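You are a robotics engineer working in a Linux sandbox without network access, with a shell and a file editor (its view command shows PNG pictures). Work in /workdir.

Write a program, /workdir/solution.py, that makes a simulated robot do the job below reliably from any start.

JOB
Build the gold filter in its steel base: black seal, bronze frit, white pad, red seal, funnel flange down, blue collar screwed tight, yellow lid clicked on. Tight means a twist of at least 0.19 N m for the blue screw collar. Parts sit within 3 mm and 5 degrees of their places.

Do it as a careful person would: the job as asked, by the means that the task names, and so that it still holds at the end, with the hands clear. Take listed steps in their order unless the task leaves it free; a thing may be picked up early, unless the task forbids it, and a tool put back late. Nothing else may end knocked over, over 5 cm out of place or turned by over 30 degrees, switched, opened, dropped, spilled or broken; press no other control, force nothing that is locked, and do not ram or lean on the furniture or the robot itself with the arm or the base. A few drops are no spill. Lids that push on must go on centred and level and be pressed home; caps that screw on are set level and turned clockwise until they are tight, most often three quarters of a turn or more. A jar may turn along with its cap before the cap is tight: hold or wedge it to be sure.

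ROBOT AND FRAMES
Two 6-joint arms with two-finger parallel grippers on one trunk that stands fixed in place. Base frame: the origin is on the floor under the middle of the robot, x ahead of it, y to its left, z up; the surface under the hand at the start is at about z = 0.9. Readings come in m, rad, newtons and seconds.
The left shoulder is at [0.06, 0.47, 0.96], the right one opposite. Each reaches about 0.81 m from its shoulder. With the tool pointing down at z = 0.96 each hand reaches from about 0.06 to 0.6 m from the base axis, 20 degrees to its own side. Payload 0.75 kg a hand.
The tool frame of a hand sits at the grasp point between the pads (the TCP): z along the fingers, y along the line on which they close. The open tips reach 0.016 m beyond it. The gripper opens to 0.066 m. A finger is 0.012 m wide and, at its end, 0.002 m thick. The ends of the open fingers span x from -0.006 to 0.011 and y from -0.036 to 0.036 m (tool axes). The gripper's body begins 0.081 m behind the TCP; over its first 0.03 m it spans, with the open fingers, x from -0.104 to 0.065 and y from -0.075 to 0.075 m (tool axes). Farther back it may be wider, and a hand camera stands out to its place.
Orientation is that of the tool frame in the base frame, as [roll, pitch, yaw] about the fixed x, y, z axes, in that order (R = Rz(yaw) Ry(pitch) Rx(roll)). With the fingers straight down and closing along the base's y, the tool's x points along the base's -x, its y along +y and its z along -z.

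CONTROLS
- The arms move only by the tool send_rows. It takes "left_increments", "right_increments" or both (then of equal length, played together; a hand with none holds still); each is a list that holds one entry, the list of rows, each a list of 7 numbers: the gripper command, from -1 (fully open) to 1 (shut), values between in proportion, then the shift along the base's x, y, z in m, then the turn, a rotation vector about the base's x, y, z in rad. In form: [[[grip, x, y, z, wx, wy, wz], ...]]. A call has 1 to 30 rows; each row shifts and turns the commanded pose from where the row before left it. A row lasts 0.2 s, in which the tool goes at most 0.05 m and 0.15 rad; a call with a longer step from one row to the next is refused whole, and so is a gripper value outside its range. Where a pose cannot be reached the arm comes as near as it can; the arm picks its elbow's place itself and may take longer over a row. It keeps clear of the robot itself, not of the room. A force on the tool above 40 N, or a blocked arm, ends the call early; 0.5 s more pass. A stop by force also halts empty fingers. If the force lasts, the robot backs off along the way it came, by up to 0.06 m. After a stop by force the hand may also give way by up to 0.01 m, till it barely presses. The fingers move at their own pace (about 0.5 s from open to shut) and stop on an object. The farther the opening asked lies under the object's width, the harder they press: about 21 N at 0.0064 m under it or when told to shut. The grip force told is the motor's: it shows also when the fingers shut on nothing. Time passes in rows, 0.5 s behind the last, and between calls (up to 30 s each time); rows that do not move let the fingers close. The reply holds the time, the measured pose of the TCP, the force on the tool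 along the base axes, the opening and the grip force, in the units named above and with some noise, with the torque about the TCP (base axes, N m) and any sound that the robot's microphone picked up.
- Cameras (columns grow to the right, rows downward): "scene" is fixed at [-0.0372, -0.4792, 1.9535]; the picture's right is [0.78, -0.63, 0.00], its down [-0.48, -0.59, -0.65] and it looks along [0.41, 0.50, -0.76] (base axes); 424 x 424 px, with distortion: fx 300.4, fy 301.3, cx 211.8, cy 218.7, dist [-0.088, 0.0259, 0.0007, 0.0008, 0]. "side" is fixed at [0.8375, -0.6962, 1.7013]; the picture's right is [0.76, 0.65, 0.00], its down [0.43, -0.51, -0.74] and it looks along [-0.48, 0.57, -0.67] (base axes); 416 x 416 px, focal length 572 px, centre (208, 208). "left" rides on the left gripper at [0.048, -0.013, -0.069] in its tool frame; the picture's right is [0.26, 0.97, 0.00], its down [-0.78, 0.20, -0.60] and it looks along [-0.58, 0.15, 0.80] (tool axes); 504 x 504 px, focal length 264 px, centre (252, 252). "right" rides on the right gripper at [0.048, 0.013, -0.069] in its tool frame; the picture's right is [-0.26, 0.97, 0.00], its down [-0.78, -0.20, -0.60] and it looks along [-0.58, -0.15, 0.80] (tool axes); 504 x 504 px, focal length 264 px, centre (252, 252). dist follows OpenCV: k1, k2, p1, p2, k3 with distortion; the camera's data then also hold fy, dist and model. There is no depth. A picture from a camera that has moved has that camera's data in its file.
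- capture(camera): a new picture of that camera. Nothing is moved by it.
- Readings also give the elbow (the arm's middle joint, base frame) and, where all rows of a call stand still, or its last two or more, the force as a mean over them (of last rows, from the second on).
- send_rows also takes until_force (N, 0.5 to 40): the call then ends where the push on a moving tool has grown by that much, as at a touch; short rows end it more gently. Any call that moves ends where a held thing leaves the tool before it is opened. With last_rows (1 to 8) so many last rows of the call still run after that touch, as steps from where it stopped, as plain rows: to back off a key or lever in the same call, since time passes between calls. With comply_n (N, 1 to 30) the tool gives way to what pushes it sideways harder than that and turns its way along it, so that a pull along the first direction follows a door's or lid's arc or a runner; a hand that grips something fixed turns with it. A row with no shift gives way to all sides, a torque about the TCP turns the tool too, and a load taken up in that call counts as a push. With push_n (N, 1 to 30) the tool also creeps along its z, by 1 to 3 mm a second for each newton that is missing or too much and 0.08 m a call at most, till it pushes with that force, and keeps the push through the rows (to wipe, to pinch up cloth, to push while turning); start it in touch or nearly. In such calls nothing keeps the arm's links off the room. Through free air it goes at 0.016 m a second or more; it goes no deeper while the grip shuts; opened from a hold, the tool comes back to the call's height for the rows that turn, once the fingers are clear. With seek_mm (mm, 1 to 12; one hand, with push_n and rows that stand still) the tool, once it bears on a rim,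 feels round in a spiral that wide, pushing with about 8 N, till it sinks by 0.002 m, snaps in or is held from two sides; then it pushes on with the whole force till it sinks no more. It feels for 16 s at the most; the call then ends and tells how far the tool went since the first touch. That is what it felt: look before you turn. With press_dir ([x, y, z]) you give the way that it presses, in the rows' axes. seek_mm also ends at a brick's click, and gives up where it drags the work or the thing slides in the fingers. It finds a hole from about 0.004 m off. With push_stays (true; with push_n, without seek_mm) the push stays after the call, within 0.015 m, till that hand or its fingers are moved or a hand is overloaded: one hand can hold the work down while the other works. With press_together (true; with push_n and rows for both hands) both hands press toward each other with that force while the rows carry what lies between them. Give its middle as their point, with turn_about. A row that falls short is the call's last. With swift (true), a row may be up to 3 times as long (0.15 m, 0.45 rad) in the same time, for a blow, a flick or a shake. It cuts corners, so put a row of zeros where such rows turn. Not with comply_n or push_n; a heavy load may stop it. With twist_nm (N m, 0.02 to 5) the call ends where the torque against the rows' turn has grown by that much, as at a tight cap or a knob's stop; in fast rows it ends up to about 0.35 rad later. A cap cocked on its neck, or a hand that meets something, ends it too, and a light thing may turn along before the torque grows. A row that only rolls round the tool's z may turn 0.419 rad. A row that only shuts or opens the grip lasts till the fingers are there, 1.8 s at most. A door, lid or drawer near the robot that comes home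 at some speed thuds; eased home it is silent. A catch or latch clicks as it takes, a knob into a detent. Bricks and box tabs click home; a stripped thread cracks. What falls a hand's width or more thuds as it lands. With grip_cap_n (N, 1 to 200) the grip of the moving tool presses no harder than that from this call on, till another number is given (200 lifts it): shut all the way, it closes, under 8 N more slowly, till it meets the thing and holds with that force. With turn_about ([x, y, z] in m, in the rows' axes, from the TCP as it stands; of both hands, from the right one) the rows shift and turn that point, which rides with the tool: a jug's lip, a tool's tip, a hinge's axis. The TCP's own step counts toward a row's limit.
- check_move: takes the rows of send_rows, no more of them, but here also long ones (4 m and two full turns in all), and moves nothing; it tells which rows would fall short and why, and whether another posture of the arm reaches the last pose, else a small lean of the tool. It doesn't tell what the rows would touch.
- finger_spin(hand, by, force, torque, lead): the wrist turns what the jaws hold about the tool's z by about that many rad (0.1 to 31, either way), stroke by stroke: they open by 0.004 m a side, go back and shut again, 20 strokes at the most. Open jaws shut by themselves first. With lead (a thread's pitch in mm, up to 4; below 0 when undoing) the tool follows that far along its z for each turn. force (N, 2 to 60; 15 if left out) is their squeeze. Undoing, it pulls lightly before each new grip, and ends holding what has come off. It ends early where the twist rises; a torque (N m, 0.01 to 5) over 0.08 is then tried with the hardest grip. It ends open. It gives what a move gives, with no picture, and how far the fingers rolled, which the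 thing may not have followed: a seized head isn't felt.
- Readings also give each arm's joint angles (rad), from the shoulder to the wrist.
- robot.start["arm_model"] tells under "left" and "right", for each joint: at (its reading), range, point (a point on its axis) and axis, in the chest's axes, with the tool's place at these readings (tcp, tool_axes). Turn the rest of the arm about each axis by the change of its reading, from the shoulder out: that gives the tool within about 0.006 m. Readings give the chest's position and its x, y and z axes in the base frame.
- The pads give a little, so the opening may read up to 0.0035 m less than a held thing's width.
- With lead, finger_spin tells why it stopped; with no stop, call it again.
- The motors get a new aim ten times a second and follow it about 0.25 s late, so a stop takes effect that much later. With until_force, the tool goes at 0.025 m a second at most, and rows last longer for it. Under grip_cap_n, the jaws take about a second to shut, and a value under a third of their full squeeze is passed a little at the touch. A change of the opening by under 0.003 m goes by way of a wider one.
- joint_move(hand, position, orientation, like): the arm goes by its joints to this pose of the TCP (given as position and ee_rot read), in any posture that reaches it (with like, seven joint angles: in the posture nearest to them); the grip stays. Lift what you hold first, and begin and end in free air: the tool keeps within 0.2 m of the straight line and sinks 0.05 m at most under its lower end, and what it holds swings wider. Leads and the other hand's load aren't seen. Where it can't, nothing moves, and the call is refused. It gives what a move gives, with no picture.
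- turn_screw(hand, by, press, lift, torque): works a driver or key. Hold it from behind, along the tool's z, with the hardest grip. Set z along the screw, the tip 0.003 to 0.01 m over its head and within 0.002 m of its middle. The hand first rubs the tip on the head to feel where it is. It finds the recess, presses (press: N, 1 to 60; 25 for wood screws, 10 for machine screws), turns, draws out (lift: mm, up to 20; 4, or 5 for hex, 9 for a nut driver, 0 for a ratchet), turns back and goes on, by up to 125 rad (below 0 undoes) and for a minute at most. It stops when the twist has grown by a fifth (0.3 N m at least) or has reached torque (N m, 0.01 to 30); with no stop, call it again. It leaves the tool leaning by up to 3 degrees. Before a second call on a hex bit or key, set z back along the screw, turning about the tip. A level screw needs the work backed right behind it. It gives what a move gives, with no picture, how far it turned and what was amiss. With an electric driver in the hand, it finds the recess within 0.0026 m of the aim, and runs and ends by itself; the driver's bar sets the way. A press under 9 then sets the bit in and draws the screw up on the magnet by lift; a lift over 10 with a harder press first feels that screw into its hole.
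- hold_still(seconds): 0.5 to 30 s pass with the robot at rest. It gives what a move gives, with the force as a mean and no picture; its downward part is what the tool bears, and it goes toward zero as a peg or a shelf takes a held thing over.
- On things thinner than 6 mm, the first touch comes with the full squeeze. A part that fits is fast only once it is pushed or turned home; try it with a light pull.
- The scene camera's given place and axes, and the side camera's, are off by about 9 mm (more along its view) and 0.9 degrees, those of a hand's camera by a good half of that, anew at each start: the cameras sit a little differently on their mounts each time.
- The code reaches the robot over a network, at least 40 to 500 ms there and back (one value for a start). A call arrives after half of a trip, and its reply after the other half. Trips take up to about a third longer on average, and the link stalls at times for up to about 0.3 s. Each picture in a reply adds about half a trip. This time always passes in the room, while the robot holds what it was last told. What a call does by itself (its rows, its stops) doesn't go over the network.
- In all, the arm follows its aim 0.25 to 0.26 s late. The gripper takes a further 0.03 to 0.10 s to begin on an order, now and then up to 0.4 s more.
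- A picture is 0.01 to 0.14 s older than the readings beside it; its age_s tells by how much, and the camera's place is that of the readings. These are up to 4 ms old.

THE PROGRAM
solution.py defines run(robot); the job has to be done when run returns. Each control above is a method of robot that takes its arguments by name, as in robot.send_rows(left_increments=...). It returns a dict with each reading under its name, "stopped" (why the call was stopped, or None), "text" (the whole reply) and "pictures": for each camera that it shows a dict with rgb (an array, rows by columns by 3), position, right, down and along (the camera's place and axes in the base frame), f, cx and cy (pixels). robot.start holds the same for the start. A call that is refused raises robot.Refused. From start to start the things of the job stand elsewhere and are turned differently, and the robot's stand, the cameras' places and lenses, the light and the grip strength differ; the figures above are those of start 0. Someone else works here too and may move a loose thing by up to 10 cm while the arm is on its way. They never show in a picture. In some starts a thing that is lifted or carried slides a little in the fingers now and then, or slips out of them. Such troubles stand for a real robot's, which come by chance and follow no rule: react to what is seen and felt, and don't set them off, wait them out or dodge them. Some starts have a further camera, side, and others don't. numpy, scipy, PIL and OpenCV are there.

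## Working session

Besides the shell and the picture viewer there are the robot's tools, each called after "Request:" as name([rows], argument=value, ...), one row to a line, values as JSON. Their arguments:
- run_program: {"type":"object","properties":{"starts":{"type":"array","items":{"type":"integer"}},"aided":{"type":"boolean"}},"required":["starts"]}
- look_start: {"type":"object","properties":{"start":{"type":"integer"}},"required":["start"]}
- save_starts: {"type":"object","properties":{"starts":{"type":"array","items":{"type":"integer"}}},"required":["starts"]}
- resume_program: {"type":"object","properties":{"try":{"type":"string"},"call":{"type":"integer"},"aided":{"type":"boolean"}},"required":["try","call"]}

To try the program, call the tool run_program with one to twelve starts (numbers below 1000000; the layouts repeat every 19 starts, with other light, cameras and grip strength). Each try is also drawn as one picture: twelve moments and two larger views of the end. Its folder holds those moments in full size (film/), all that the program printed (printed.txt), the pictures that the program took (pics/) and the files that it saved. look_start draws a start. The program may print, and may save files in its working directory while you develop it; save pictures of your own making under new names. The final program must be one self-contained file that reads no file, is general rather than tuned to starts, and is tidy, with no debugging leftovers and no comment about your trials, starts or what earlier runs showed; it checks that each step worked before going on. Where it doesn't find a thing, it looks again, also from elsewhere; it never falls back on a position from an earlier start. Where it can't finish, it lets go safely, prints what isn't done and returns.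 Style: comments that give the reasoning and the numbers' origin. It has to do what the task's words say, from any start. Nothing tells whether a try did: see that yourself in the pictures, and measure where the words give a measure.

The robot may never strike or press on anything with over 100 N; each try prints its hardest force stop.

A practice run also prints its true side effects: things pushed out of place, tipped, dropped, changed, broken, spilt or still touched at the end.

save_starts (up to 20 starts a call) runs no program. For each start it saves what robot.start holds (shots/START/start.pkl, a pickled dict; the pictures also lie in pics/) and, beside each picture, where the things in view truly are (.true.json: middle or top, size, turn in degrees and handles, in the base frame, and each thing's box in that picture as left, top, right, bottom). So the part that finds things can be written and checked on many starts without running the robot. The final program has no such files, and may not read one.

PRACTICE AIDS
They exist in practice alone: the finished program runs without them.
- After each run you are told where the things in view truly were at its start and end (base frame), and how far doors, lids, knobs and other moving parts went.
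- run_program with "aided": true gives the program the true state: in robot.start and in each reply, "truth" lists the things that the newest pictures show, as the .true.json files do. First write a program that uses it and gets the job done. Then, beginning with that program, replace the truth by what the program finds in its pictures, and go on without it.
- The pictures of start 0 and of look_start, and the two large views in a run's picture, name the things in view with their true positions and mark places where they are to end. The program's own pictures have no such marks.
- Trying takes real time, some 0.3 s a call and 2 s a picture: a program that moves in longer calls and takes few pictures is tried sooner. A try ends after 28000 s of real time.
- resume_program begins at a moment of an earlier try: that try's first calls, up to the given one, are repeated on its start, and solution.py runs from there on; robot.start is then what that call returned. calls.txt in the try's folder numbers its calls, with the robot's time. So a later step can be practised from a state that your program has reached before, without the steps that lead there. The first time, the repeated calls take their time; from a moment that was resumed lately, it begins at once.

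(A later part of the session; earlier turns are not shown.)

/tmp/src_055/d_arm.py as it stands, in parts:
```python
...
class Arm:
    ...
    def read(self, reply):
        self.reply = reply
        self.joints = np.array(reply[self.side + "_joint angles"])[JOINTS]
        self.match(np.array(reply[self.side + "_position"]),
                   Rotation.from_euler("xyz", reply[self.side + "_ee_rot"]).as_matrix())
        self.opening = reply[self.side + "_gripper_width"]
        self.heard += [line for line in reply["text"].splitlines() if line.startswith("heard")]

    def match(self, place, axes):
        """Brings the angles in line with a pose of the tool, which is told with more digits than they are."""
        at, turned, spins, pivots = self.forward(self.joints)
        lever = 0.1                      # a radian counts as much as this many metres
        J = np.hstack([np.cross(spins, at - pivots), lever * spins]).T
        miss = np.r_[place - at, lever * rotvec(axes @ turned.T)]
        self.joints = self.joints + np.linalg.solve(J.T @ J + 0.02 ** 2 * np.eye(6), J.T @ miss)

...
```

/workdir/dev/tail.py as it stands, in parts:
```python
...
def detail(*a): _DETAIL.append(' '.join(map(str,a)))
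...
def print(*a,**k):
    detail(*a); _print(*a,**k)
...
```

```bash
cd /workdir && cat > tools/brief.py <<'E'
import sys,re
# print detail.txt with runs of measure lines of one look and thing cut down to the last one
lines=open(sys.argv[1]).read().split('\n')
a=int(sys.argv[2]) if len(sys.argv)>2 else 0
b=int(sys.argv[3]) if len(sys.argv)>3 else 10**6
out=[];cur=0
for l in lines:
    m=re.match(r'\s*\[(\d+)\]',l)
    if m: cur=int(m.group(1))
    if not a<=cur<=b: continue
    m=re.match(r'\s*\[(\d+)\] (L\d+) (\w) (.{11})',l)
    if m:
        if 'view 0.00' in l: continue
        key=(m.group(1),m.group(4))
        if out and out[-1][0]==key:
            out[-1]=(key,l,out[-1][2]+1); continue
        out.append((key,l,1))
    else: out.append((None,l,1))
for k,l,n in out: print(l.strip()[:170], f'x{n}' if n>1 else '')
E
python tools/brief.py runs/055_start302/detail.txt 38 90
```

```text
[38] L13 l black seal  view 1.00 sup 0.86 surp 0.8 [ 1.8 -3.3  1.2] [5.6 1.2] x72
PLAN black seal left tilt 20 heading -71 
[39] send_rows l 8  p [0.4318, 0.143, 0.9888] F [1.2, 1.1, 2.4] Mz -0.13 w 0.066 
[40] L14 l black seal  view 0.75 sup 0.81 surp 0.2 [-0.1 -0.8 -0.4] [-0.  0.] 
[41] send_rows l 3  p [0.4296, 0.1412, 0.9453] F [0.7, -0.8, 2.2] Mz -0.15 w 0.066 
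[42] L15 l black seal  view 1.00 sup 0.79 surp 1.2 [ 1.  -0.  -0.4] [0.9 0.3] x2
[43] send_rows l 4  p [0.4325, 0.1369, 0.9215] F [1.2, 0.9, 6.0] Mz -0.09 w 0.066 
[44] L16 l black seal  view 1.00 sup 0.77 surp 0.6 [ 0.4 -0.3  0.3] [ 0.1 -0. ] 
[45] send_rows l 5  p [0.4312, 0.1378, 0.9206] F [0.9, -1.5, 9.5] Mz 0.06 w 0.066 
[46] send_rows l 2  p [0.4295, 0.1389, 0.9222] F [3.2, -1.7, 6.4] Mz 0.01 w 0.066 
[47] L17 l black seal  view 1.00 sup 0.77 surp 0.7 [-0.  -0.  -0.3] [0.1 0. ] 
[48] send_rows l 1 {'grip_cap_n': 20} p [0.4285, 0.1399, 0.9216] F [3.3, -0.5, 5.1] Mz -0.14 w 0.029 
black seal: the fingers missed it; trying again 
MARK 'recover black seal++' call 48 t 92.6 {} 
[49] send_rows l 1  p [0.4273, 0.1391, 0.9225] F [2.0, -1.0, 4.6] Mz 0.05 w 0.066 
[50] send_rows l 5  p [0.4279, 0.1424, 0.9953] F [0.1, 0.1, -2.5] Mz 0.13 w 0.066 
[51] send_rows l 14  p [0.3284, 0.1474, 1.1122] F [-1.8, 4.3, -4.0] Mz -0.06 w 0.066 
[52] L18 l red seal    view 1.00 sup 1.00 surp 0.4 [ 0.8 -1.8 -0.1] [-0.1 -0.1] 
[52] L18 l bronze frit view 1.00 sup 1.00 surp 1.0 [ 2.2  0.9 -2. ] [0.  0.1] 
[52] L18 l black seal  view 0.69 sup 1.00 surp 0.4 [ 2.3 -0.6 -2.4] [0.4 0.8] 
[52] L18 l base        view 0.80 sup 0.73 surp 0.6 [-0.8 -0.2 -0.8] [-0.1  0. ] x2
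[52] L18 l white pad   view 1.00 sup 0.84 surp 3.8 [ 0.3 -1.3 -0.4] [ 0.  -0.1] 
[53] send_rows l 4  p [0.3337, 0.1453, 1.1005] F [-4.0, 4.7, -5.2] Mz 0.03 w 0.066 
[54] L19 l red seal    view 1.00 sup 1.00 surp 0.2 [-0.2 -0.3  0.4] [-0. -0.] 
[54] L19 l bronze frit view 1.00 sup 1.00 surp 0.5 [ 0.5  0.1 -0.8] [0.  0.1] 
[54] L19 l base        view 0.16 sup 0.80 surp 1.3 [-1.3  0.5 -0.7] [ 0.2 -0.1] 
[54] L19 l white pad   view 1.00 sup 1.00 surp 2.2 [ 0.6 -0.9 -0.7] [-0.1 -0.1] 
[55] send_rows l 7  p [0.3316, 0.1182, 1.0993] F [1.9, -5.4, 1.6] Mz 0.04 w 0.066 
[56] L20 l red seal    view 1.00 sup 1.00 surp 0.4 [ 0.4 -0.8 -0.9] [-0.1  0. ] 
[56] L20 l bronze frit view 1.00 sup 0.90 surp 0.7 [ 1.5  0.8 -1.5] [ 0.1 -0. ] 
[56] L20 l black seal  view 1.00 sup 1.00 surp 0.4 [ 2.5 -1.2 -2.5] [-0.2  1. ] 
[56] L20 l base        view 0.81 sup 0.83 surp 0.8 [-1.  -0.   1.2] [-0.1 -0.1] 
[56] L20 l white pad   view 1.00 sup 1.00 surp 2.9 [ 0.4 -0.8 -0.3] [ 0.1 -0.1] 
[57] send_rows l 7  p [0.4048, 0.0455, 1.0062] F [-5.0, 6.6, -2.7] Mz -0.03 w 0.066 
[59] send_rows l 15  p [0.4369, 0.0708, 1.0089] F [-6.5, 5.7, -3.0] Mz 0.04 w 0.066 
[60] L22 l black seal  view 1.00 sup 1.00 surp 0.6 [ 2.5 -2.7 -0.9] [ 0.2 -0. ] x72
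PLAN black seal right tilt 24 heading 68 
[61] send_rows l 15  p [0.241, 0.3841, 1.1393] F [1.5, -1.5, 2.1] Mz 0.0 w 0.066 
[62] send_rows r 19  p [0.4255, 0.036, 0.973] F [0.4, -0.5, 2.6] Mz -0.01 w 0.066 
[63] L23 r black seal  view 0.68 sup 1.00 surp 1.4 [ 4.9 -6.7 -3.2] [-0.5 -0.8] 
[64] send_rows r 3  p [0.4335, 0.0349, 0.9351] F [0.3, 0.1, 2.1] Mz -0.01 w 0.066 
[65] L24 r black seal  view 0.32 sup 0.45 surp 0.4 [-0.1 -0.2 -0.4] [-0.2 -0.1] 
black seal: it is not where it was; trying again 
MARK 'recover black seal+++' call 65 t 129.4 {} 
[66] send_rows r 1  p [0.4337, 0.0351, 0.9339] F [0.8, 0.5, 2.2] Mz 0.03 w 0.066 
[67] send_rows r 5  p [0.4298, 0.0275, 0.9944] F [0.9, 1.5, -2.5] Mz -0.03 w 0.066 
[68] send_rows r 17  p [0.2422, -0.3822, 1.1551] F [2.3, 1.0, 2.1] Mz 0.02 w 0.066 
[69] send_rows l 13  p [0.3209, 0.0444, 1.1021] F [-4.0, 7.0, -5.5] Mz -0.06 w 0.066 
[70] L25 l bronze frit view 1.00 sup 1.00 surp 0.7 [ 2.   0.3 -0.7] [-0.1  0. ] 
[70] L25 l lid         view 0.71 sup 0.97 surp 0.3 [-0.4 -0.1  0.1] [ 0.  -0.1] 
[70] L25 l black seal  view 1.00 sup 1.00 surp 0.5 [ 2.4  0.1 -3. ] [0.2 1.2] 
[70] L25 l base        view 0.65 sup 0.78 surp 2.3 [-0.7  0.2 -0.1] [ 0.2 -0.3] x2
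[70] L25 l white pad   view 0.52 sup 1.00 surp 1.7 [ 0.6 -0.4 -0.8] [ 0.  -0.1] 
[70] L25 l funnel      view 0.90 sup 0.70 surp 0.6 [-1.5  0.4  1.7] [ 0.2 -0.3] x2
[71] send_rows l 7  p [0.4091, 0.0436, 1.0035] F [0.9, -2.5, 2.4] Mz 0.03 w 0.066 
[73] send_rows l 15  p [0.4383, 0.069, 0.9996] F [-6.2, 5.6, -2.8] Mz 0.07 w 0.066 
[74] L27 l black seal  view 1.00 sup 0.99 surp 0.4 [ 1.7 -1.5 -0.2] [ 0. -0.] x72
PLAN black seal right tilt 24 heading 68 
[75] send_rows l 3  p [0.4394, 0.0677, 1.0008] F [-6.5, 6.1, -3.6] Mz 0.06 w 0.066 
[76] send_rows l 15  p [0.2357, 0.3837, 1.1434] F [3.4, -0.7, 1.9] Mz -0.03 w 0.066 
[77] send_rows r 19  p [0.4326, 0.0298, 0.9714] F [0.9, 0.7, 2.0] Mz 0.02 w 0.066 
[78] L28 r black seal  view 0.78 sup 0.99 surp 0.8 [-0.8 -1.1  0.4] [-0.  -0.6] 
[79] send_rows r 3  p [0.4344, 0.0344, 0.9299] F [0.8, 0.9, 2.1] Mz 0.0 w 0.066 
black seal: it is not where it was; trying again 
MARK 'recover black seal++++' call 80 t 165.8 {} 
[81] send_rows r 1  p [0.4345, 0.0344, 0.9288] F [0.3, 1.5, 1.4] Mz 0.0 w 0.066 
[82] send_rows r 5  p [0.4283, 0.0266, 0.9967] F [-0.2, 0.4, -2.8] Mz 0.0 w 0.066 
[83] send_rows r 17  p [0.2383, -0.3802, 1.1528] F [2.3, 0.8, 2.3] Mz -0.02 w 0.066 
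[84] send_rows l 13  p [0.3277, 0.0485, 1.0962] F [-4.1, 7.1, -3.0] Mz -0.03 w 0.066 
[85] L30 l bronze frit view 1.00 sup 0.85 surp 0.5 [ 1.6  0.2 -0.9] [-0. -0.] 
[85] L30 l lid         view 0.71 sup 0.97 surp 0.4 [-0.4 -0.4  1.2] [-0.1 -0.1] 
[85] L30 l black seal  view 1.00 sup 1.00 surp 0.4 [ 2.   0.7 -2.7] [0.4 1.5] 
[85] L30 l base        view 0.64 sup 0.83 surp 1.7 [-0.5  0.4  0.1] [ 0.  -0.2] 
[85] L30 l white pad   view 0.57 sup 1.00 surp 2.1 [ 1.  -0.3 -0.9] [-0. -0.] 
[85] L30 l funnel      view 0.79 sup 0.78 surp 0.5 [-1.3  1.   1.7] [ 0.2 -0.2] x2
[86] send_rows l 6  p [0.4037, 0.0459, 1.0064] F [1.9, -2.3, 1.7] Mz 0.08 w 0.066 
[88] send_rows l 15  p [0.4381, 0.0691, 1.0065] F [-6.6, 5.7, -3.0] Mz 0.08 w 0.066 
[89] L32 l black seal  view 1.00 sup 1.00 surp 0.4 [ 1.2 -1.5 -0.6] [-0. -0.] x72
PLAN black seal right tilt 24 heading 68 
[90] send_rows l 15  p [0.2439, 0.3833, 1.1431] F [1.3, -1.5, 3.0] Mz -0.04 w 0.066 
```

```bash
cd /workdir && cat src/f_job.py
```

```text
# ---------------------------------------------------------------- finding, picking and carrying

SEARCH_ORDER = COLOURFUL + ("black seal", "base", "white pad", "funnel")     # the surest first
VIEWING = BENCH + 0.21           # from this height a hand's camera takes in about 0.4 m of the bench
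VIEWING_X = 0.33                 # over the bench's front half, clear of the hood
# Further views, as (y, the hand's tilt in degrees): along the bench, and towards its back and its front.
VIEWS = [(0.02, 20), (0.2, 15), (-0.07, 20), (-0.26, 15),
         (-0.18, 28), (-0.34, 0), (-0.1, -5), (0.1, -5), (0.12, 28), (0.26, 5)]

# Each part is gripped at its middle: its width there, and the point of the tool that goes there.
# The tips cannot follow a disc into the well, so the deeper the grip, the farther it falls; 6.5 mm from the tips
# leaves it room to slide.
GRIPS = {name: (37 * MM, np.array([3.5, 0, 9.5]) * MM) for name in DISCS}
GRIPS["funnel"] = (40 * MM, np.array([3.5, 0, 10]) * MM)
GRIPS["collar"] = (57 * MM, np.array([3.5, 0, 11]) * MM)
GRIPS["lid"] = (47 * MM, np.array([4.5, 0, 12.5]) * MM)
SQUEEZE = 20                     # N: firm, and within what the weakest gripper gives
TIP_MIDDLE, TIP_CORNER = np.array([(3.5, 0, 16), (7.5, 0, 16)]) * MM      # a tilted fingertip is lowest at its corner
TILTS = np.arange(0, 53, 4) * DEG            # of the hand; beyond these, its camera would come down on the bench
# The tilt at which a quarter turn begins, by whether the part is upside down: at both ends the hand clears the bench.
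TURNING_TILTS = {True: 46 * DEG, False: 54 * DEG}


def block(x, y, z):
    """Points all over a box with these bounds (mm), at most 15 mm apart."""
    steps = [np.linspace(low, high, int((high - low) / 15) + 2) for low, high in (x, y, z)]
    return np.stack(np.meshgrid(*steps), -1).reshape(-1, 3) * MM


# Points to keep clear of things: the open fingers, their rail, the cameras' brackets across it, and the wrist.
HAND = np.vstack([finger_points(np.linspace(a, b, 8), side, FULL_OPENING)
                  for side in (1, -1) for a, b in ((TIP_OUTER, (26, 40, -55)), (TIP_FAR, (-30, 38, -62)))]
                 + [block((-40, 35), (-75, 75), (-125, -81)), block((-104, 65), (-30, 30), (-125, -81)),
                    block((-45, 45), (-40, 40), (-190, -140))])


class Handler:
    """Finding, picking and carrying."""

    def __init__(self, robot):
        self.robot = robot
        self.heard = []                  # the microphone's reports
        self.right, self.left = Arm(robot, "right", self.heard), Arm(robot, "left", self.heard)
        self.arms = [self.right, self.left]
        self.world = World(self.arms)
        self.things = self.world.things
        self.base = self.things["base"]
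        self.arm = None                  # the one at work
        self.picture = None              # its latest
        self.source = None               # where the held part's middle was, and the hand's axes there
        self.tilt = None                 # the hand's tilt
        self.post = None                 # the corner of the hood that the hands must stay clear of
        self.searches = 0

    # -- looking

    def look(self, *things, **options):
        """Takes a picture and tracks these parts in it. Returns which of them were seen."""
        self.picture = self.arm.capture()
        self.world.prepare(self.arm, self.picture)
        return [self.track(thing, **options) for thing in things]

    def measure(self, thing, **options):
        return self.world.measure(self.arm, self.picture, thing, **options)

    def track(self, thing, **options):
        return self.world.track(self.arm, self.picture, thing, **options)

    def take_stock(self, picture):
        """Tracks or discovers every loose part in a view from above."""
        self.picture = picture
        self.world.prepare(self.arm, picture)
        for name in SEARCH_ORDER:
            thing = self.things[name]
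            if thing.holder is None and not (thing.known and self.track(thing, in_view=0.7)):
                self.world.discover(self.arm, picture, thing)

    def view_from(self, y, tilt):
        self.call(self.left if y > 0 else self.right)
        self.rise()
        axes = tool_axes(0, tilt * DEG)
        # Each search looks from another height than the one before, so that glare and clutter fall elsewhere.
        height = VIEWING - 0.025 * (self.searches % 3)
        self.arm.go(self.raised(np.array([VIEWING_X, y, height]), axes, self.cruise(), 0.25), axes)

    def survey(self):
        for y in (-0.16, 0.1):
            self.view_from(y, 10)
            arm = self.arm
            picture = arm.capture(at_rest=True)
            first = Picture(self.robot.start["pictures"][arm.side], arm.last_seen_from, picture.opening)
            arm.mount = fit_mount([picture, first], *arm.given_mount)
            self.take_stock(first)
            self.take_stock(picture)
            arm.bench = find_bench(picture)[0]
        self.post = find_post(picture)
        self.sweep(list(self.things.values()), VIEWS)

    def sweep(self, wanted, views):
        """Looks over the bench from one place after another until these parts are found."""
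        for view in views:
            if all(thing.known for thing in wanted):
                return
            self.view_from(*view)
            self.take_stock(self.arm.capture())
        self.searches += 1

    def find_again(self, thing):
        """Looks for a lost part near the hand first, then all over the bench. Returns whether it was found."""
        y = np.clip(self.arm.pose()[0][1], -0.3, 0.25)
        self.sweep([thing], [(y, 10), (y, -8)] + sorted(VIEWS, key=lambda view: abs(view[0] - y)))
        return thing.known

    # -- getting about

    def held(self):
        return next((thing for thing in self.things.values() if thing.holder is self.arm), None)

    def cruise(self):
        """The tool's height for crossing the bench: what hangs lowest stays 35 mm over the tallest part."""
        standing = [thing for thing in self.things.values() if thing.known and thing.holder not in self.arms]
        tallest = max([BENCH + RIM] + [thing.middle()[2] + thing.shape.sag(thing.pose()[1]) for thing in standing])
        held = self.held()
        hang = self.arm.pose()[0][2] - held.middle()[2] + held.shape.sag(held.pose()[1]) if held else 0
        return tallest + 0.035 + max(hang, 0.02)

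    def park(self):
        place = np.array([0.24, 0.38 if self.arm is self.left else -0.38, BENCH + 0.24])
        self.rise()
        self.arm.go(place, tool_axes(self.arm.heading(place), 0))

    def arms_by_readiness(self):
        return sorted(self.arms, key=lambda arm: arm is not self.arm)

    def call(self, arm):
        """One arm works at a time; the other waits at its side."""
        if self.arm is not arm:
            self.arm = self.left if arm is self.right else self.right
            self.park()
            self.arm = arm

    def raised(self, place, axes, height, bend=0.5):
        """The tool's place at this height over another, drawn in towards the shoulder till the elbow has this bend."""
        inward = unit((self.arm.shoulder - place) * (1, 1, 0))
        for back in np.arange(0, 0.2, 0.01):
            above = np.r_[place[:2], max(height, place[2])] + inward * back
            joints = self.arm.solve(above, axes, near=self.arm.posture(above, axes))
            if joints is not None and joints[ELBOW] > bend:
                return above
        raise self.arm.out_of_reach(place, axes)

    def way_up(self):
        """The stops from here to the height for crossing, straight up at first."""
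        (place, axes), cruise = self.arm.pose(), self.cruise()
        return [(self.raised(place, axes, height), axes) for height in (min(place[2] + 0.04, cruise), cruise)
                if place[2] < cruise - 0.01]

    def through(self, stops, pace=0.03):
        path = []
        for stop in stops:
            path += self.arm.line(*stop, pace=pace, start=path[-1] if path else None)
        self.arm.follow(path)

    def rise(self):
        self.through(self.way_up())

    def travel(self, place, axes, height):
        """Over everything to the given height above a pose of the tool."""
        if np.linalg.norm(rotvec(axes @ self.arm.pose()[1].T)) > 85 * DEG:
            # The shortest way of so wide a turn may lead the wrist past its limits, or the hand against the hood.
            front = np.r_[VIEWING_X, place[1:]]
            plain = tool_axes(self.arm.heading(front), 0)
            self.through(self.way_up() + [(self.raised(front, plain, self.cruise()), plain)])
        goal = self.raised(place, axes, height)
        stops = [(goal, axes)]
        if flat(goal - self.arm.pose()[0]) > 0.03:
            stops = self.way_up() + [(self.raised(place, axes, self.cruise()), axes)] + stops
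        self.through(stops)

    # -- planning a grip

    def assembly(self):
        return [thing for thing in self.things.values() if self.base in (thing, thing.holder)]

    def clearance(self, place, axes, but):
        """How far the hand stays from the other parts, the hood's post and the glassware 0.2 m behind that."""
        points = place + HAND @ axes.T
        least = 1.0
        if self.post is not None:
            least = min((self.post - points[:, :2]).max(1).min(), self.post[0] + 0.2 - points[:, 0].max())
            if least < 0:
                return -np.inf
        for thing in self.things.values():
            if thing.known and thing not in but:
                at = thing.pose()[0]
                # The base's spout stands out to 72 mm, in a direction that is not tracked.
                for radius, top in ([(0.072, 0.018), (0.05, 0.028), (0.024, RIM)] if thing is self.base
                                    else [(thing.shape.radius, thing.shape.height)]):
                    beside, over = np.linalg.norm((points - at)[:, :2], axis=1) - radius, points[:, 2] - at[2] - top
                    least = min(least, np.maximum(beside, over).min())
        return least

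    def strain(self, arm, places, axes, point, but):
        """What speaks against bringing a point of the tool to these places, of which the first is the lowest."""
        postures = [arm.solve(place, axes, point, arm.posture(place, axes)) for place in places]
        # Through a straight wrist, the two rolls would have to spin round.
        bend = min(0 if joints is None or joints[PITCH] < 0.3 else joints[ELBOW] for joints in postures)
        # An elbow bent by 0.55 rad has 2 cm of reach in hand; under 0.85 rad, fine moves grow coarse.
        if bend < 0.55:
            return np.inf
        place = places[0] - axes @ point
        failed = sum(flat(at - place) < 0.04 and angle(turned[:, 1], axes[:, 1]) < 25 * DEG for at, turned in arm.shunned)
        return 1.5 * max(0, 0.85 - bend) + 100 * max(0, 0.015 - self.clearance(place, axes, but)) + 2 * failed

    def best_heading(self, arm, places, tilt, point, but, lean=np.eye(3)):
        """(cost, heading) for bringing a point of the tool to these places, with the hand leaning as the part does."""
        best = (np.inf, None)
        for swerve in np.array([0, 15, -15, 30, -30, 50, -50, 75, -75]) * DEG:
            if abs(swerve) / 4 < best[0]:
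                heading = arm.heading(places[0]) + swerve
                axes = lean @ tool_axes(heading, tilt)
                # Across a slope, the lower finger would meet the bench.
                cost = abs(swerve) / 4 + 3 * abs(axes[2, 1]) + self.strain(arm, places, axes, point, but)
                if cost < best[0]:
                    best = (cost, heading)
        return best

    def heading_at_base(self, arm, thing, tilt, heights):
        places = [self.base.pose((0, 0, z + thing.shape.height / 2))[0] for z in heights]
        return self.best_heading(arm, places, tilt, GRIPS[thing.name][1], self.assembly() + [thing])

    def plan(self, thing, heights):
        """Arm, tilt and heading to pick a part with, so that its underside can then be at these heights over the base.

        The part has to stay level, so the tilt that the farther of the two places needs holds for both.
        """
        places = [thing.middle(), thing.middle() + UP * 0.03]
        best = (np.inf, None)
        for arm in self.arms:
            for tilt in TILTS:
                cost = tilt + 2 * tilt ** 2 + (arm is not self.arm) * 0.05
                if cost < best[0]:
                    cost += self.heading_at_base(arm, thing, tilt, heights)[0]
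                if cost < best[0]:
                    extra, heading = self.best_heading(arm, places, tilt, GRIPS[thing.name][1], [thing], thing.lean())
                    if cost + extra < best[0]:
                        best = (cost + extra, (arm, tilt, heading))
        if best[1] is None:
            raise Trouble(f"neither arm reaches both the {thing.name} and the base")
        return best[1]

    # -- picking

    def study(self, thing):
        """Finds how a fallen part lies, from two sides: in one picture, its mirror image about the line of sight fits too."""
        def suppose(axes, picture, hops):
            self.world.put(thing, middle - thing.shape.to_middle(axes), axes, 5 * MM, 5 * MM, 10 * DEG)
            return self.world.measure(arm, picture, thing, hops=hops)

        def merit(axes, hops=0):
            # An upside-down lid has all the edges of an upright one and as many again, so their number counts too.
            return sum(fit.merit() + 0.05 * restful(fit.axes) + 0.2 * np.log(1 + fit.count)
                       for fit in (suppose(axes, picture, hops) for picture in pictures))

        middle, pictures = thing.middle(), []
        arm = min(self.arms, key=lambda arm: flat(middle - arm.shoulder))
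        self.call(arm)
        for side in (1, -1):
            axes = max((tool_axes(arm.heading(middle) + side * swerve * DEG, 20 * DEG) for swerve in (40, 25, 10, -10)),
                       key=lambda axes: min(self.clearance(middle - axes[:, 2] * 0.1, axes, [thing]), 0.015))
            self.travel(middle - axes[:, 2] * 0.1, axes, self.cruise())
            self.look()
            pictures.append(self.picture)
        best = max(sorted(thing.lies, key=merit)[-6:], key=lambda axes: merit(axes, 12))
        worse, better = sorted((suppose(best, picture, 12) for picture in pictures), key=Fit.merit)
        # Any grey corner may pass for the funnel from one side. The other parts may be hidden from one.
        if (worse if thing.shape.clear else better).merit() < 0.55:
            thing.lose()
            raise Setback("it is not where it was")
        self.world.accept(arm, self.picture, better)
        thing.lies = UPRIGHT

    def pick(self, thing, heights):
        """Takes a part up, with a grip that can bring it to these heights over the base."""
        if thing.lies is not UPRIGHT:
            self.study(thing)
        if thing.upset():
            self.turn_over(thing)
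            raise Setback("it had to be turned over")
        arm, self.tilt, heading = self.plan(thing, heights)
        self.take(thing, arm, thing.lean() @ tool_axes(heading, self.tilt))

    def take(self, thing, arm, axes):
        """Grips a part with the hand set like this, and lifts it."""
        def target():
            if not self.look(thing)[0]:
                thing.lose()
                raise Setback("it is not where it was")
            return thing.middle() + UP * short

        width, point = GRIPS[thing.name]
        top = UP * thing.shape.sag(thing.axes)
        # The tips stay 2.5 mm over the bench. A disc is too thin for much leeway, but it lies on a post.
        depth = -((tip_corners(FULL_OPENING) - point) @ axes[2]).min()
        short, leeway = (0, 1 * MM) if thing.name in DISCS else (max(0, depth + 2.5 * MM - top[2]), 2 * MM)
        self.call(arm)
        arm.grip = OPEN
        self.travel(thing.middle() - axes @ point, axes, thing.middle()[2] + 0.08)
        self.world.doubt(thing, 1 * MM, 0.3 * MM, 0.2 * DEG)
        arm.go(target() + top + UP * 0.02, axes, point, pace=0.02)
        place = target()
        fallen = (thing.name in DISCS and abs(thing.place[2] - BENCH - PEDESTAL) > 4 * MM
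                  and angle(thing.axes[:, 2], UP) < 15 * DEG)
        if fallen:
            point = TIP_CORNER
        arm.settle(place + top + UP * 0.012, axes, point, 1.5 * MM, 5 * MM)
        arm.go(place, axes, point, pace=0.008)
        for _ in range(4):
            place = target()
            miss = place - arm.pose(point)[0]
            if flat(miss) < 1.2 * MM and abs(miss[2]) < leeway:
                break
            arm.settle(place, axes, point, 1.0 * MM, 0.9 * leeway)
        if fallen:
            # Off its post, a disc leaves no room under it: the tips have to rest on what it lies on.
            arm.press(2, 2)
        self.source = (thing.middle(), axes)
        arm.set_grip(SHUT, grip_cap_n=SQUEEZE)
        if not arm.holds(width):
            thing.lose()
            raise Setback("the fingers missed it")
        arm.width = width
        # The fingers draw the part into their middle.
        at, turned = arm.pose()
        drawn = turned[:, 1] * ((place - at) @ turned[:, 1])
        self.world.put(thing, thing.place - drawn, thing.axes, 1 * MM, 1 * MM, 3 * DEG, arm)
        arm.shift(UP * 0.025, pace=0.008)
        self.look()
        self.check_hold(thing)

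    def check_hold(self, thing):
        """Finds the part in the fingers, in the latest picture. It may have slid or pivoted between the pads.

        A slide along the line of sight hardly spoils the old pose's fit, so both guesses are always tried.
        """
        world = self.world
        self.picture.unmask()            # the camera looks between the fingers, so they hide nothing that they hold
        world.doubt(thing, 0.15 * MM, 0.15 * MM, 0.4 * DEG)
        stayed, sure = self.measure(thing), world.P.copy()
        world.doubt(thing, 3 * MM, 3 * MM, 8 * DEG)
        pivot = thing.axes[1, :2]
        fit = self.measure(thing, tilts=[pivot * turn * DEG for turn in (0, 8, -8, 16, -16)])
        slid = fit.support >= stayed.support and np.linalg.norm(fit.place - stayed.place) > 1.5 * MM
        if stayed.support > fit.support - 0.1 and stayed.surprise < 4 and not slid:
            fit, world.P = stayed, sure
        # A third of a seal's edges lie black on black and may not show at all.
        if fit.support < 0.42 or fit.in_view < 0.15:
            raise Setback("it is not seen in the fingers")
        world.accept(self.arm, self.picture, fit)

    def level_axes(self, thing, heading):
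        """The tool's axes that set the held part's axis upright, along the base's."""
        axes = tool_axes(heading, self.tilt)
        return rot(swing(axes @ thing.axes[:, 2], self.base.axes[:, 2])) @ axes

    def set_down(self, thing, place, axes):
        """Sets the held part down with its middle here. It may have slid in the fingers, so the last of it goes by touch."""
        tool = place - axes @ (thing.place + thing.shape.to_middle(thing.axes))
        self.travel(tool, axes, tool[2] + 0.025)
        self.arm.go(tool + UP * 0.008, axes, pace=0.008)
        self.arm.press(2)
        self.arm.set_grip(OPEN)
        thing.lose()

    # -- righting a part

    def free_spots(self):
        """Places before the right arm with 50 mm of bare bench all round: the middle of its reach first."""
        self.view_from(-0.2, 10)
        self.take_stock(self.arm.capture())
        grid = np.insert(np.mgrid[0.25:0.55:0.03, -0.4:0.05:0.03].reshape(2, -1).T, 2, BENCH, 1)
        patch = np.array([rot(UP * turn)[:, 0] * r for turn in np.arange(0, 360, 15) * DEG for r in (0.02, 0.035, 0.05)])
        bare = self.picture.within(bare_bench(self.picture), self.picture.project(grid[:, None] + patch))
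        return sorted(grid[bare.mean(1) > 0.97], key=lambda spot: abs(flat(spot - self.right.shoulder) - 0.42))

    def plan_turn(self, thing, spots):
        """Arm and axes for the grip on an upset part, and the place and the axes for setting it down.

        Between a hand that is tilted forward and one that is tilted back, the part makes a quarter turn. Where the arm
        cannot make that grip, the part is only brought to a place and a heading where the right arm can.
        """
        def choices(arm):
            return arm.heading(thing.middle()) + np.arange(-120, 121, 20) * DEG

        def cost(arm, place, heading, tilt):
            swerve = angle(rot(UP * heading)[:, 0], rot(UP * arm.heading(place))[:, 0])
            if swerve > 125 * DEG:
                return np.inf
            return swerve / 4 + self.strain(arm, [place, place + UP * 0.03], tool_axes(heading, tilt), point, [thing])

        def towards_foot(axes):
            return np.arctan2(-axes[1, 2], -axes[0, 2])

        point, upside_down = GRIPS[thing.name][1], thing.axes[2, 2] < -0.5
        forward = TURNING_TILTS[upside_down]
        for first, last in ((forward, forward - 90 * DEG), (0, 0), (30 * DEG, 30 * DEG), (forward, forward)):
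            for arm in self.arms:
                headings = (choices(arm) if upside_down else
                            towards_foot(thing.axes) + np.array([0] if last < 0 else [0, np.pi]))
                spent, heading = min((cost(arm, thing.middle(), heading, first), heading) for heading in headings)
                grip = tool_axes(heading, first)
                best = (np.inf, None)
                for spot in spots if np.isfinite(spent) else ():
                    for heading in choices(arm):
                        after = tool_axes(heading, last) @ grip.T @ thing.axes
                        place = spot + UP * thing.shape.sag(after)
                        spent = cost(arm, place, heading, last)
                        if spent < best[0] and after[2, 2] < 0.5:
                            spent += cost(self.right, place, towards_foot(after) if after[2, 2] > -0.5 else heading,
                                          TURNING_TILTS[after[2, 2] < -0.5])
                        if spent < best[0]:
                            best = (spent, (arm, grip, place, tool_axes(heading, last)))
                if best[1] is not None:
                    return best[1]
        raise Trouble(f"the {thing.name} cannot be set upright")

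    def turn_over(self, thing):
        """One step towards setting a part upright. It may rock or roll when let go, so it is then looked for anew."""
        arm, grip, place, axes = self.plan_turn(thing, self.free_spots())
        self.take(thing, arm, grip)
        self.set_down(thing, place, axes)
```

```bash
cd /workdir && python tools/show.py 055_start302 11 13 17 23 24 29 -s 440 -c 3 2>&1 | tail -3; cat src/e_world.py
```

```text
# ---------------------------------------------------------------- what is where

OFFSET_SPREAD = 2.0 * DEG        # per joint: the hand is "2 to 6 degrees" from its reading
FLEX_SPREAD = 0.45 * DEG         # per joint: what is left when lasting offsets are fitted over many postures
TICK_SPREAD = 0.0005             # rad: the encoders count in steps of 0.0015
FIT_FLOOR = np.diag(np.repeat([0.15 * MM, 0.15 * DEG], [3, 2]) ** 2)     # no single fit is trusted more


class Thing:
    """A part: the middle of its underside and its axes, in the frame of its holder (a hand, the base, or none)."""

    def __init__(self, name, index):
        self.name, self.shape, self.index = name, SHAPES[name], index
        self.place, self.axes = np.zeros(3), np.eye(3)
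        self.holder, self.known = None, False
        self.level = (BENCH + PEDESTAL * (name in DISCS), 0.5 * MM)      # where to look for it, and the doubt
        self.lies = UPRIGHT              # the ways in which it may lie

    def lose(self):
        """Forgets the part's place. It may now lie on the bench or on something low, and it may have fallen over.

        A lying funnel is easily mistaken, so it is sought that way only when it has been missed on the base as well.
        """
        if self.name in DISCS:
            self.lies = LEANING          # a disc's two sides are alike
        else:
            self.lies = ANY_WAY if self.name in COLOURFUL or isinstance(self.holder, Thing) else UPRIGHT
        self.holder, self.known = None, False
        self.level = (BENCH + PEDESTAL / 2 * (self.name in DISCS), 8 * MM)

    def upset(self):
        """Whether the part lies on its side or upside down."""
        return self.pose()[1][2, 2] < 0.5

    def lean(self):
        """The turn from standing upright to how the part leans; none if it is upset."""
        return rot(swing(UP, self.pose()[1][:, 2]) * (not self.upset()))

    def middle(self):
        return self.pose(UP * self.shape.height / 2)[0]

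    def pose(self, point=(0, 0, 0)):
        """Where a point of the part is in the robot's base frame, and the part's axes."""
        place = self.place + self.axes @ point
        if self.holder is None:
            return place, self.axes
        at, turned = self.holder.pose(place)
        return at, turned @ self.axes


class World:
    """A Kalman filter over both arms' joint errors and each part's place and tilt."""

    def __init__(self, arms):
        self.arms = arms
        self.offsets = {arm: 12 * k + np.arange(6) for k, arm in enumerate(arms)}
        self.things = {name: Thing(name, 12 * len(arms) + 5 * k + np.arange(5)) for k, name in enumerate(SHAPES)}
        self.base = self.things["base"]
        spread = np.tile(np.repeat([OFFSET_SPREAD, FLEX_SPREAD], 6), len(arms))
        self.P = np.diag(np.r_[spread, np.zeros(5 * len(SHAPES))] ** 2)

    def put(self, thing, place, axes, sideways, upright, tilt, holder=None):
        """Starts a part's estimate afresh at this pose (base frame), with these doubts."""
        if holder is not None:
            at, turned = holder.pose()
            place, axes = (place - at) @ turned, turned.T @ axes
        thing.place, thing.axes, thing.holder, thing.known = np.array(place), np.array(axes), holder, True
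        self.P[thing.index, :] = self.P[:, thing.index] = 0
        self.doubt(thing, sideways, upright, tilt)

    def doubt(self, thing, sideways, upright, tilt):
        self.P[thing.index, thing.index] += np.array([sideways, sideways, upright, tilt, tilt]) ** 2

    def prepare(self, arm, picture):
        """Lets the flex drift with the move since the arm's last picture, and places the camera."""
        moved = np.linalg.norm(picture.joints - arm.last_seen_from)
        arm.last_seen_from = picture.joints
        kept = np.exp(-(moved / 0.8) ** 2)
        flex = self.offsets[arm] + 6
        arm.flex = arm.flex * kept
        self.P[flex, :] *= kept
        self.P[:, flex] *= kept
        self.P[flex, flex] += (1 - kept ** 2) * FLEX_SPREAD ** 2 + TICK_SPREAD ** 2
        mask_fingers(picture, arm.mount)
        self.aim(arm, picture)

    @staticmethod
    def aim(arm, picture):
        place, axes = arm.true(picture.joints)[:2]
        picture.eye, picture.axes = place + axes @ arm.mount[0], axes @ arm.mount[1]

    def laden(self, thing):
        """The part's shape, partly hidden by what sits on it."""
        shape = thing.shape.held if thing.holder in self.arms else thing.shape
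        for other in self.things.values():
            if other.holder is thing:
                shape = shape.carrying(other.shape, other.place[2])
        return shape

    def others(self, thing):
        """The shapes and poses of the other parts that may hide it."""
        place = thing.pose()[0]
        near = [(other.shape, *other.pose()) for other in self.things.values() if other.known
                and thing not in (other, other.holder) and not (other.name in DISCS and other.holder is self.base)]
        return [item for item in near if flat(item[1] - place) < 0.15]

    def sensitivity(self, arm, picture, thing):
        """How the part's pose, as this camera sees it, changes with the filter's state."""
        place, axes = thing.pose()

        def turning(spins, pivots):
            return np.hstack([np.cross(spins, place - pivots), spins @ axes[:, :2]]).T

        H = np.zeros((5, len(self.P)))
        H[:, thing.index] = np.eye(5)
        holder = thing.holder
        if holder is not None:
            H[:3, thing.index[:3]] = holder.pose()[1]
        if isinstance(holder, Thing):
            H[:3, holder.index[:3]] = np.eye(3)
            H[:, holder.index[3:]] = turning(holder.axes.T[:2], holder.place)
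        if holder is not arm:
            H[:, self.offsets[arm]] = H[:, self.offsets[arm] + 6] = -turning(*arm.true(picture.joints)[2:])
        return H

    def measure(self, arm, picture, thing, tilts=((0, 0),), hint=None, hops=0):
        """The best fit of a part near its expected pose, or near a hinted place. The filter is left as it is.

        Glare and neighbouring circles can hold a fit a few millimetres off; hops are further starts round the best so far.
        """
        place, axes = thing.pose()
        H = self.sensitivity(arm, picture, thing)
        S = H @ self.P @ H.T + FIT_FLOOR
        sight = place - picture.eye
        distance = np.linalg.norm(sight)
        sideways = np.eye(3) - np.outer(sight, sight) / distance ** 2
        across = 3 * np.sqrt(np.linalg.eigvalsh(sideways @ S[:3, :3] @ sideways)[-1]) * picture.f / distance
        along = 3 * np.sqrt(sight @ S[:3, :3] @ sight) / distance
        shape, others = self.laden(thing), self.others(thing) if hint is None else ()
        # Only the bench is a known background; a part in the hand or on the base may lie against anything.
        lenience = 0 if thing.holder is None else 0.5
        fits = []
        for tilt in tilts:
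            best = hint if hint is not None else search(picture, shape, place, tilted(axes, tilt),
                                                        np.clip(across, 3, 45), min(along, 0.12 * distance), others)[1]
            start = np.r_[best - place, tilt + S[3:, :3] @ np.linalg.solve(S[:3, :3], best - place)]
            fits.append(Fit(picture, shape, place, axes, S, start, others, lenience))
        if hint is None and np.linalg.norm(best - place) > 1.5 * MM:
            fits.append(Fit(picture, shape, place, axes, S, np.zeros(5), others, lenience))
        fit = max(fits, key=Fit.merit)
        for hop in np.random.default_rng(0).multivariate_normal(np.zeros(5), S / 4, hops):
            start = fit.correction + hop
            start[:3] = search(picture, shape, place + start[:3], tilted(axes, start[3:]), 5, 0, others)[1] - place
            fit = max(fit, Fit(picture, shape, place, axes, S, start, others, lenience), key=Fit.merit)
        fit.sensitivity, fit.expected = H, S
        return fit

    def accept(self, arm, picture, fit):
        gain = self.P @ fit.sensitivity.T @ np.linalg.inv(fit.expected)
        self.P -= gain @ (fit.expected - fit.covariance) @ gain.T
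        self.P = (self.P + self.P.T) / 2
        step = gain @ fit.correction
        for each, index in self.offsets.items():
            each.offset, each.flex = each.offset + step[index], each.flex + step[index + 6]
        for thing in self.things.values():
            thing.place, thing.axes = thing.place + step[thing.index[:3]], tilted(thing.axes, step[thing.index[3:]])
        self.aim(arm, picture)

    def track(self, arm, picture, thing, in_view=0.35, support=0.58, **options):
        """Looks for a part where it is expected, and learns from it if it is there."""
        fit = self.measure(arm, picture, thing, **options)
        if not options and fit.in_view > in_view and fit.support < 0.75:
            # In a new posture the arm may flex by more than it usually does, which would spoil the fit.
            sure, flex = self.P.copy(), self.offsets[arm] + 6
            self.P[flex, flex] += (2 * FLEX_SPREAD) ** 2
            wider = self.measure(arm, picture, thing, hops=30)
            if wider.merit(in_view) > max(fit.support + 0.15, support + 0.1):
                fit = wider
            else:
                self.P = sure
        seen = fit.merit(in_view) > support
        if seen:
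            self.accept(arm, picture, fit)
        return seen

    def in_line_with_work(self, eye, point):
        """Whether what is seen at this point may lie in the well or on the parts that stand in it."""
        if not self.base.known:
            return False
        mounted = [thing for thing in self.things.values() if thing.holder is self.base]
        top = max([RIM] + [thing.place[2] + thing.shape.height for thing in mounted])
        axis = np.array([self.base.pose((0, 0, z))[0] for z in np.linspace(WELL_FLOOR, top, 8)])
        return np.linalg.norm(np.cross(axis - eye, unit(point - eye)), axis=1).min() < 0.02

    def discover(self, arm, picture, thing):
        """Looks for a loose part all over the picture."""
        level, level_doubt = thing.level
        # The base's well or the collar's hole can pass for a part that has no colour of its own.
        taken = [other for other in self.things.values() if other.known and other is not thing
                 and other.holder is None and thing.name not in COLOURFUL]
        shape, was_known = self.laden(thing), thing.known
        lies = UPRIGHT if was_known else thing.lies
        for place, axes in candidates(picture, shape, level, lies)[:4]:
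            ray = place + shape.to_middle(axes) - picture.eye
            if thing is not self.base and self.in_line_with_work(picture.eye, picture.eye + ray):
                continue
            lying = picture.eye + ray * (level + shape.sag(axes) - picture.eye[2]) / ray[2] - shape.to_middle(axes)
            if any(flat(lying - other.place) < 0.8 * (shape.radius + other.shape.radius) for other in taken):
                continue
            if not was_known:
                self.put(thing, lying, axes, 0.01, level_doubt, (0.2 if lies is UPRIGHT else 10) * DEG)
            if self.track(arm, picture, thing, 0.7, hint=place):
                return True
            thing.known = was_known
        return False
```

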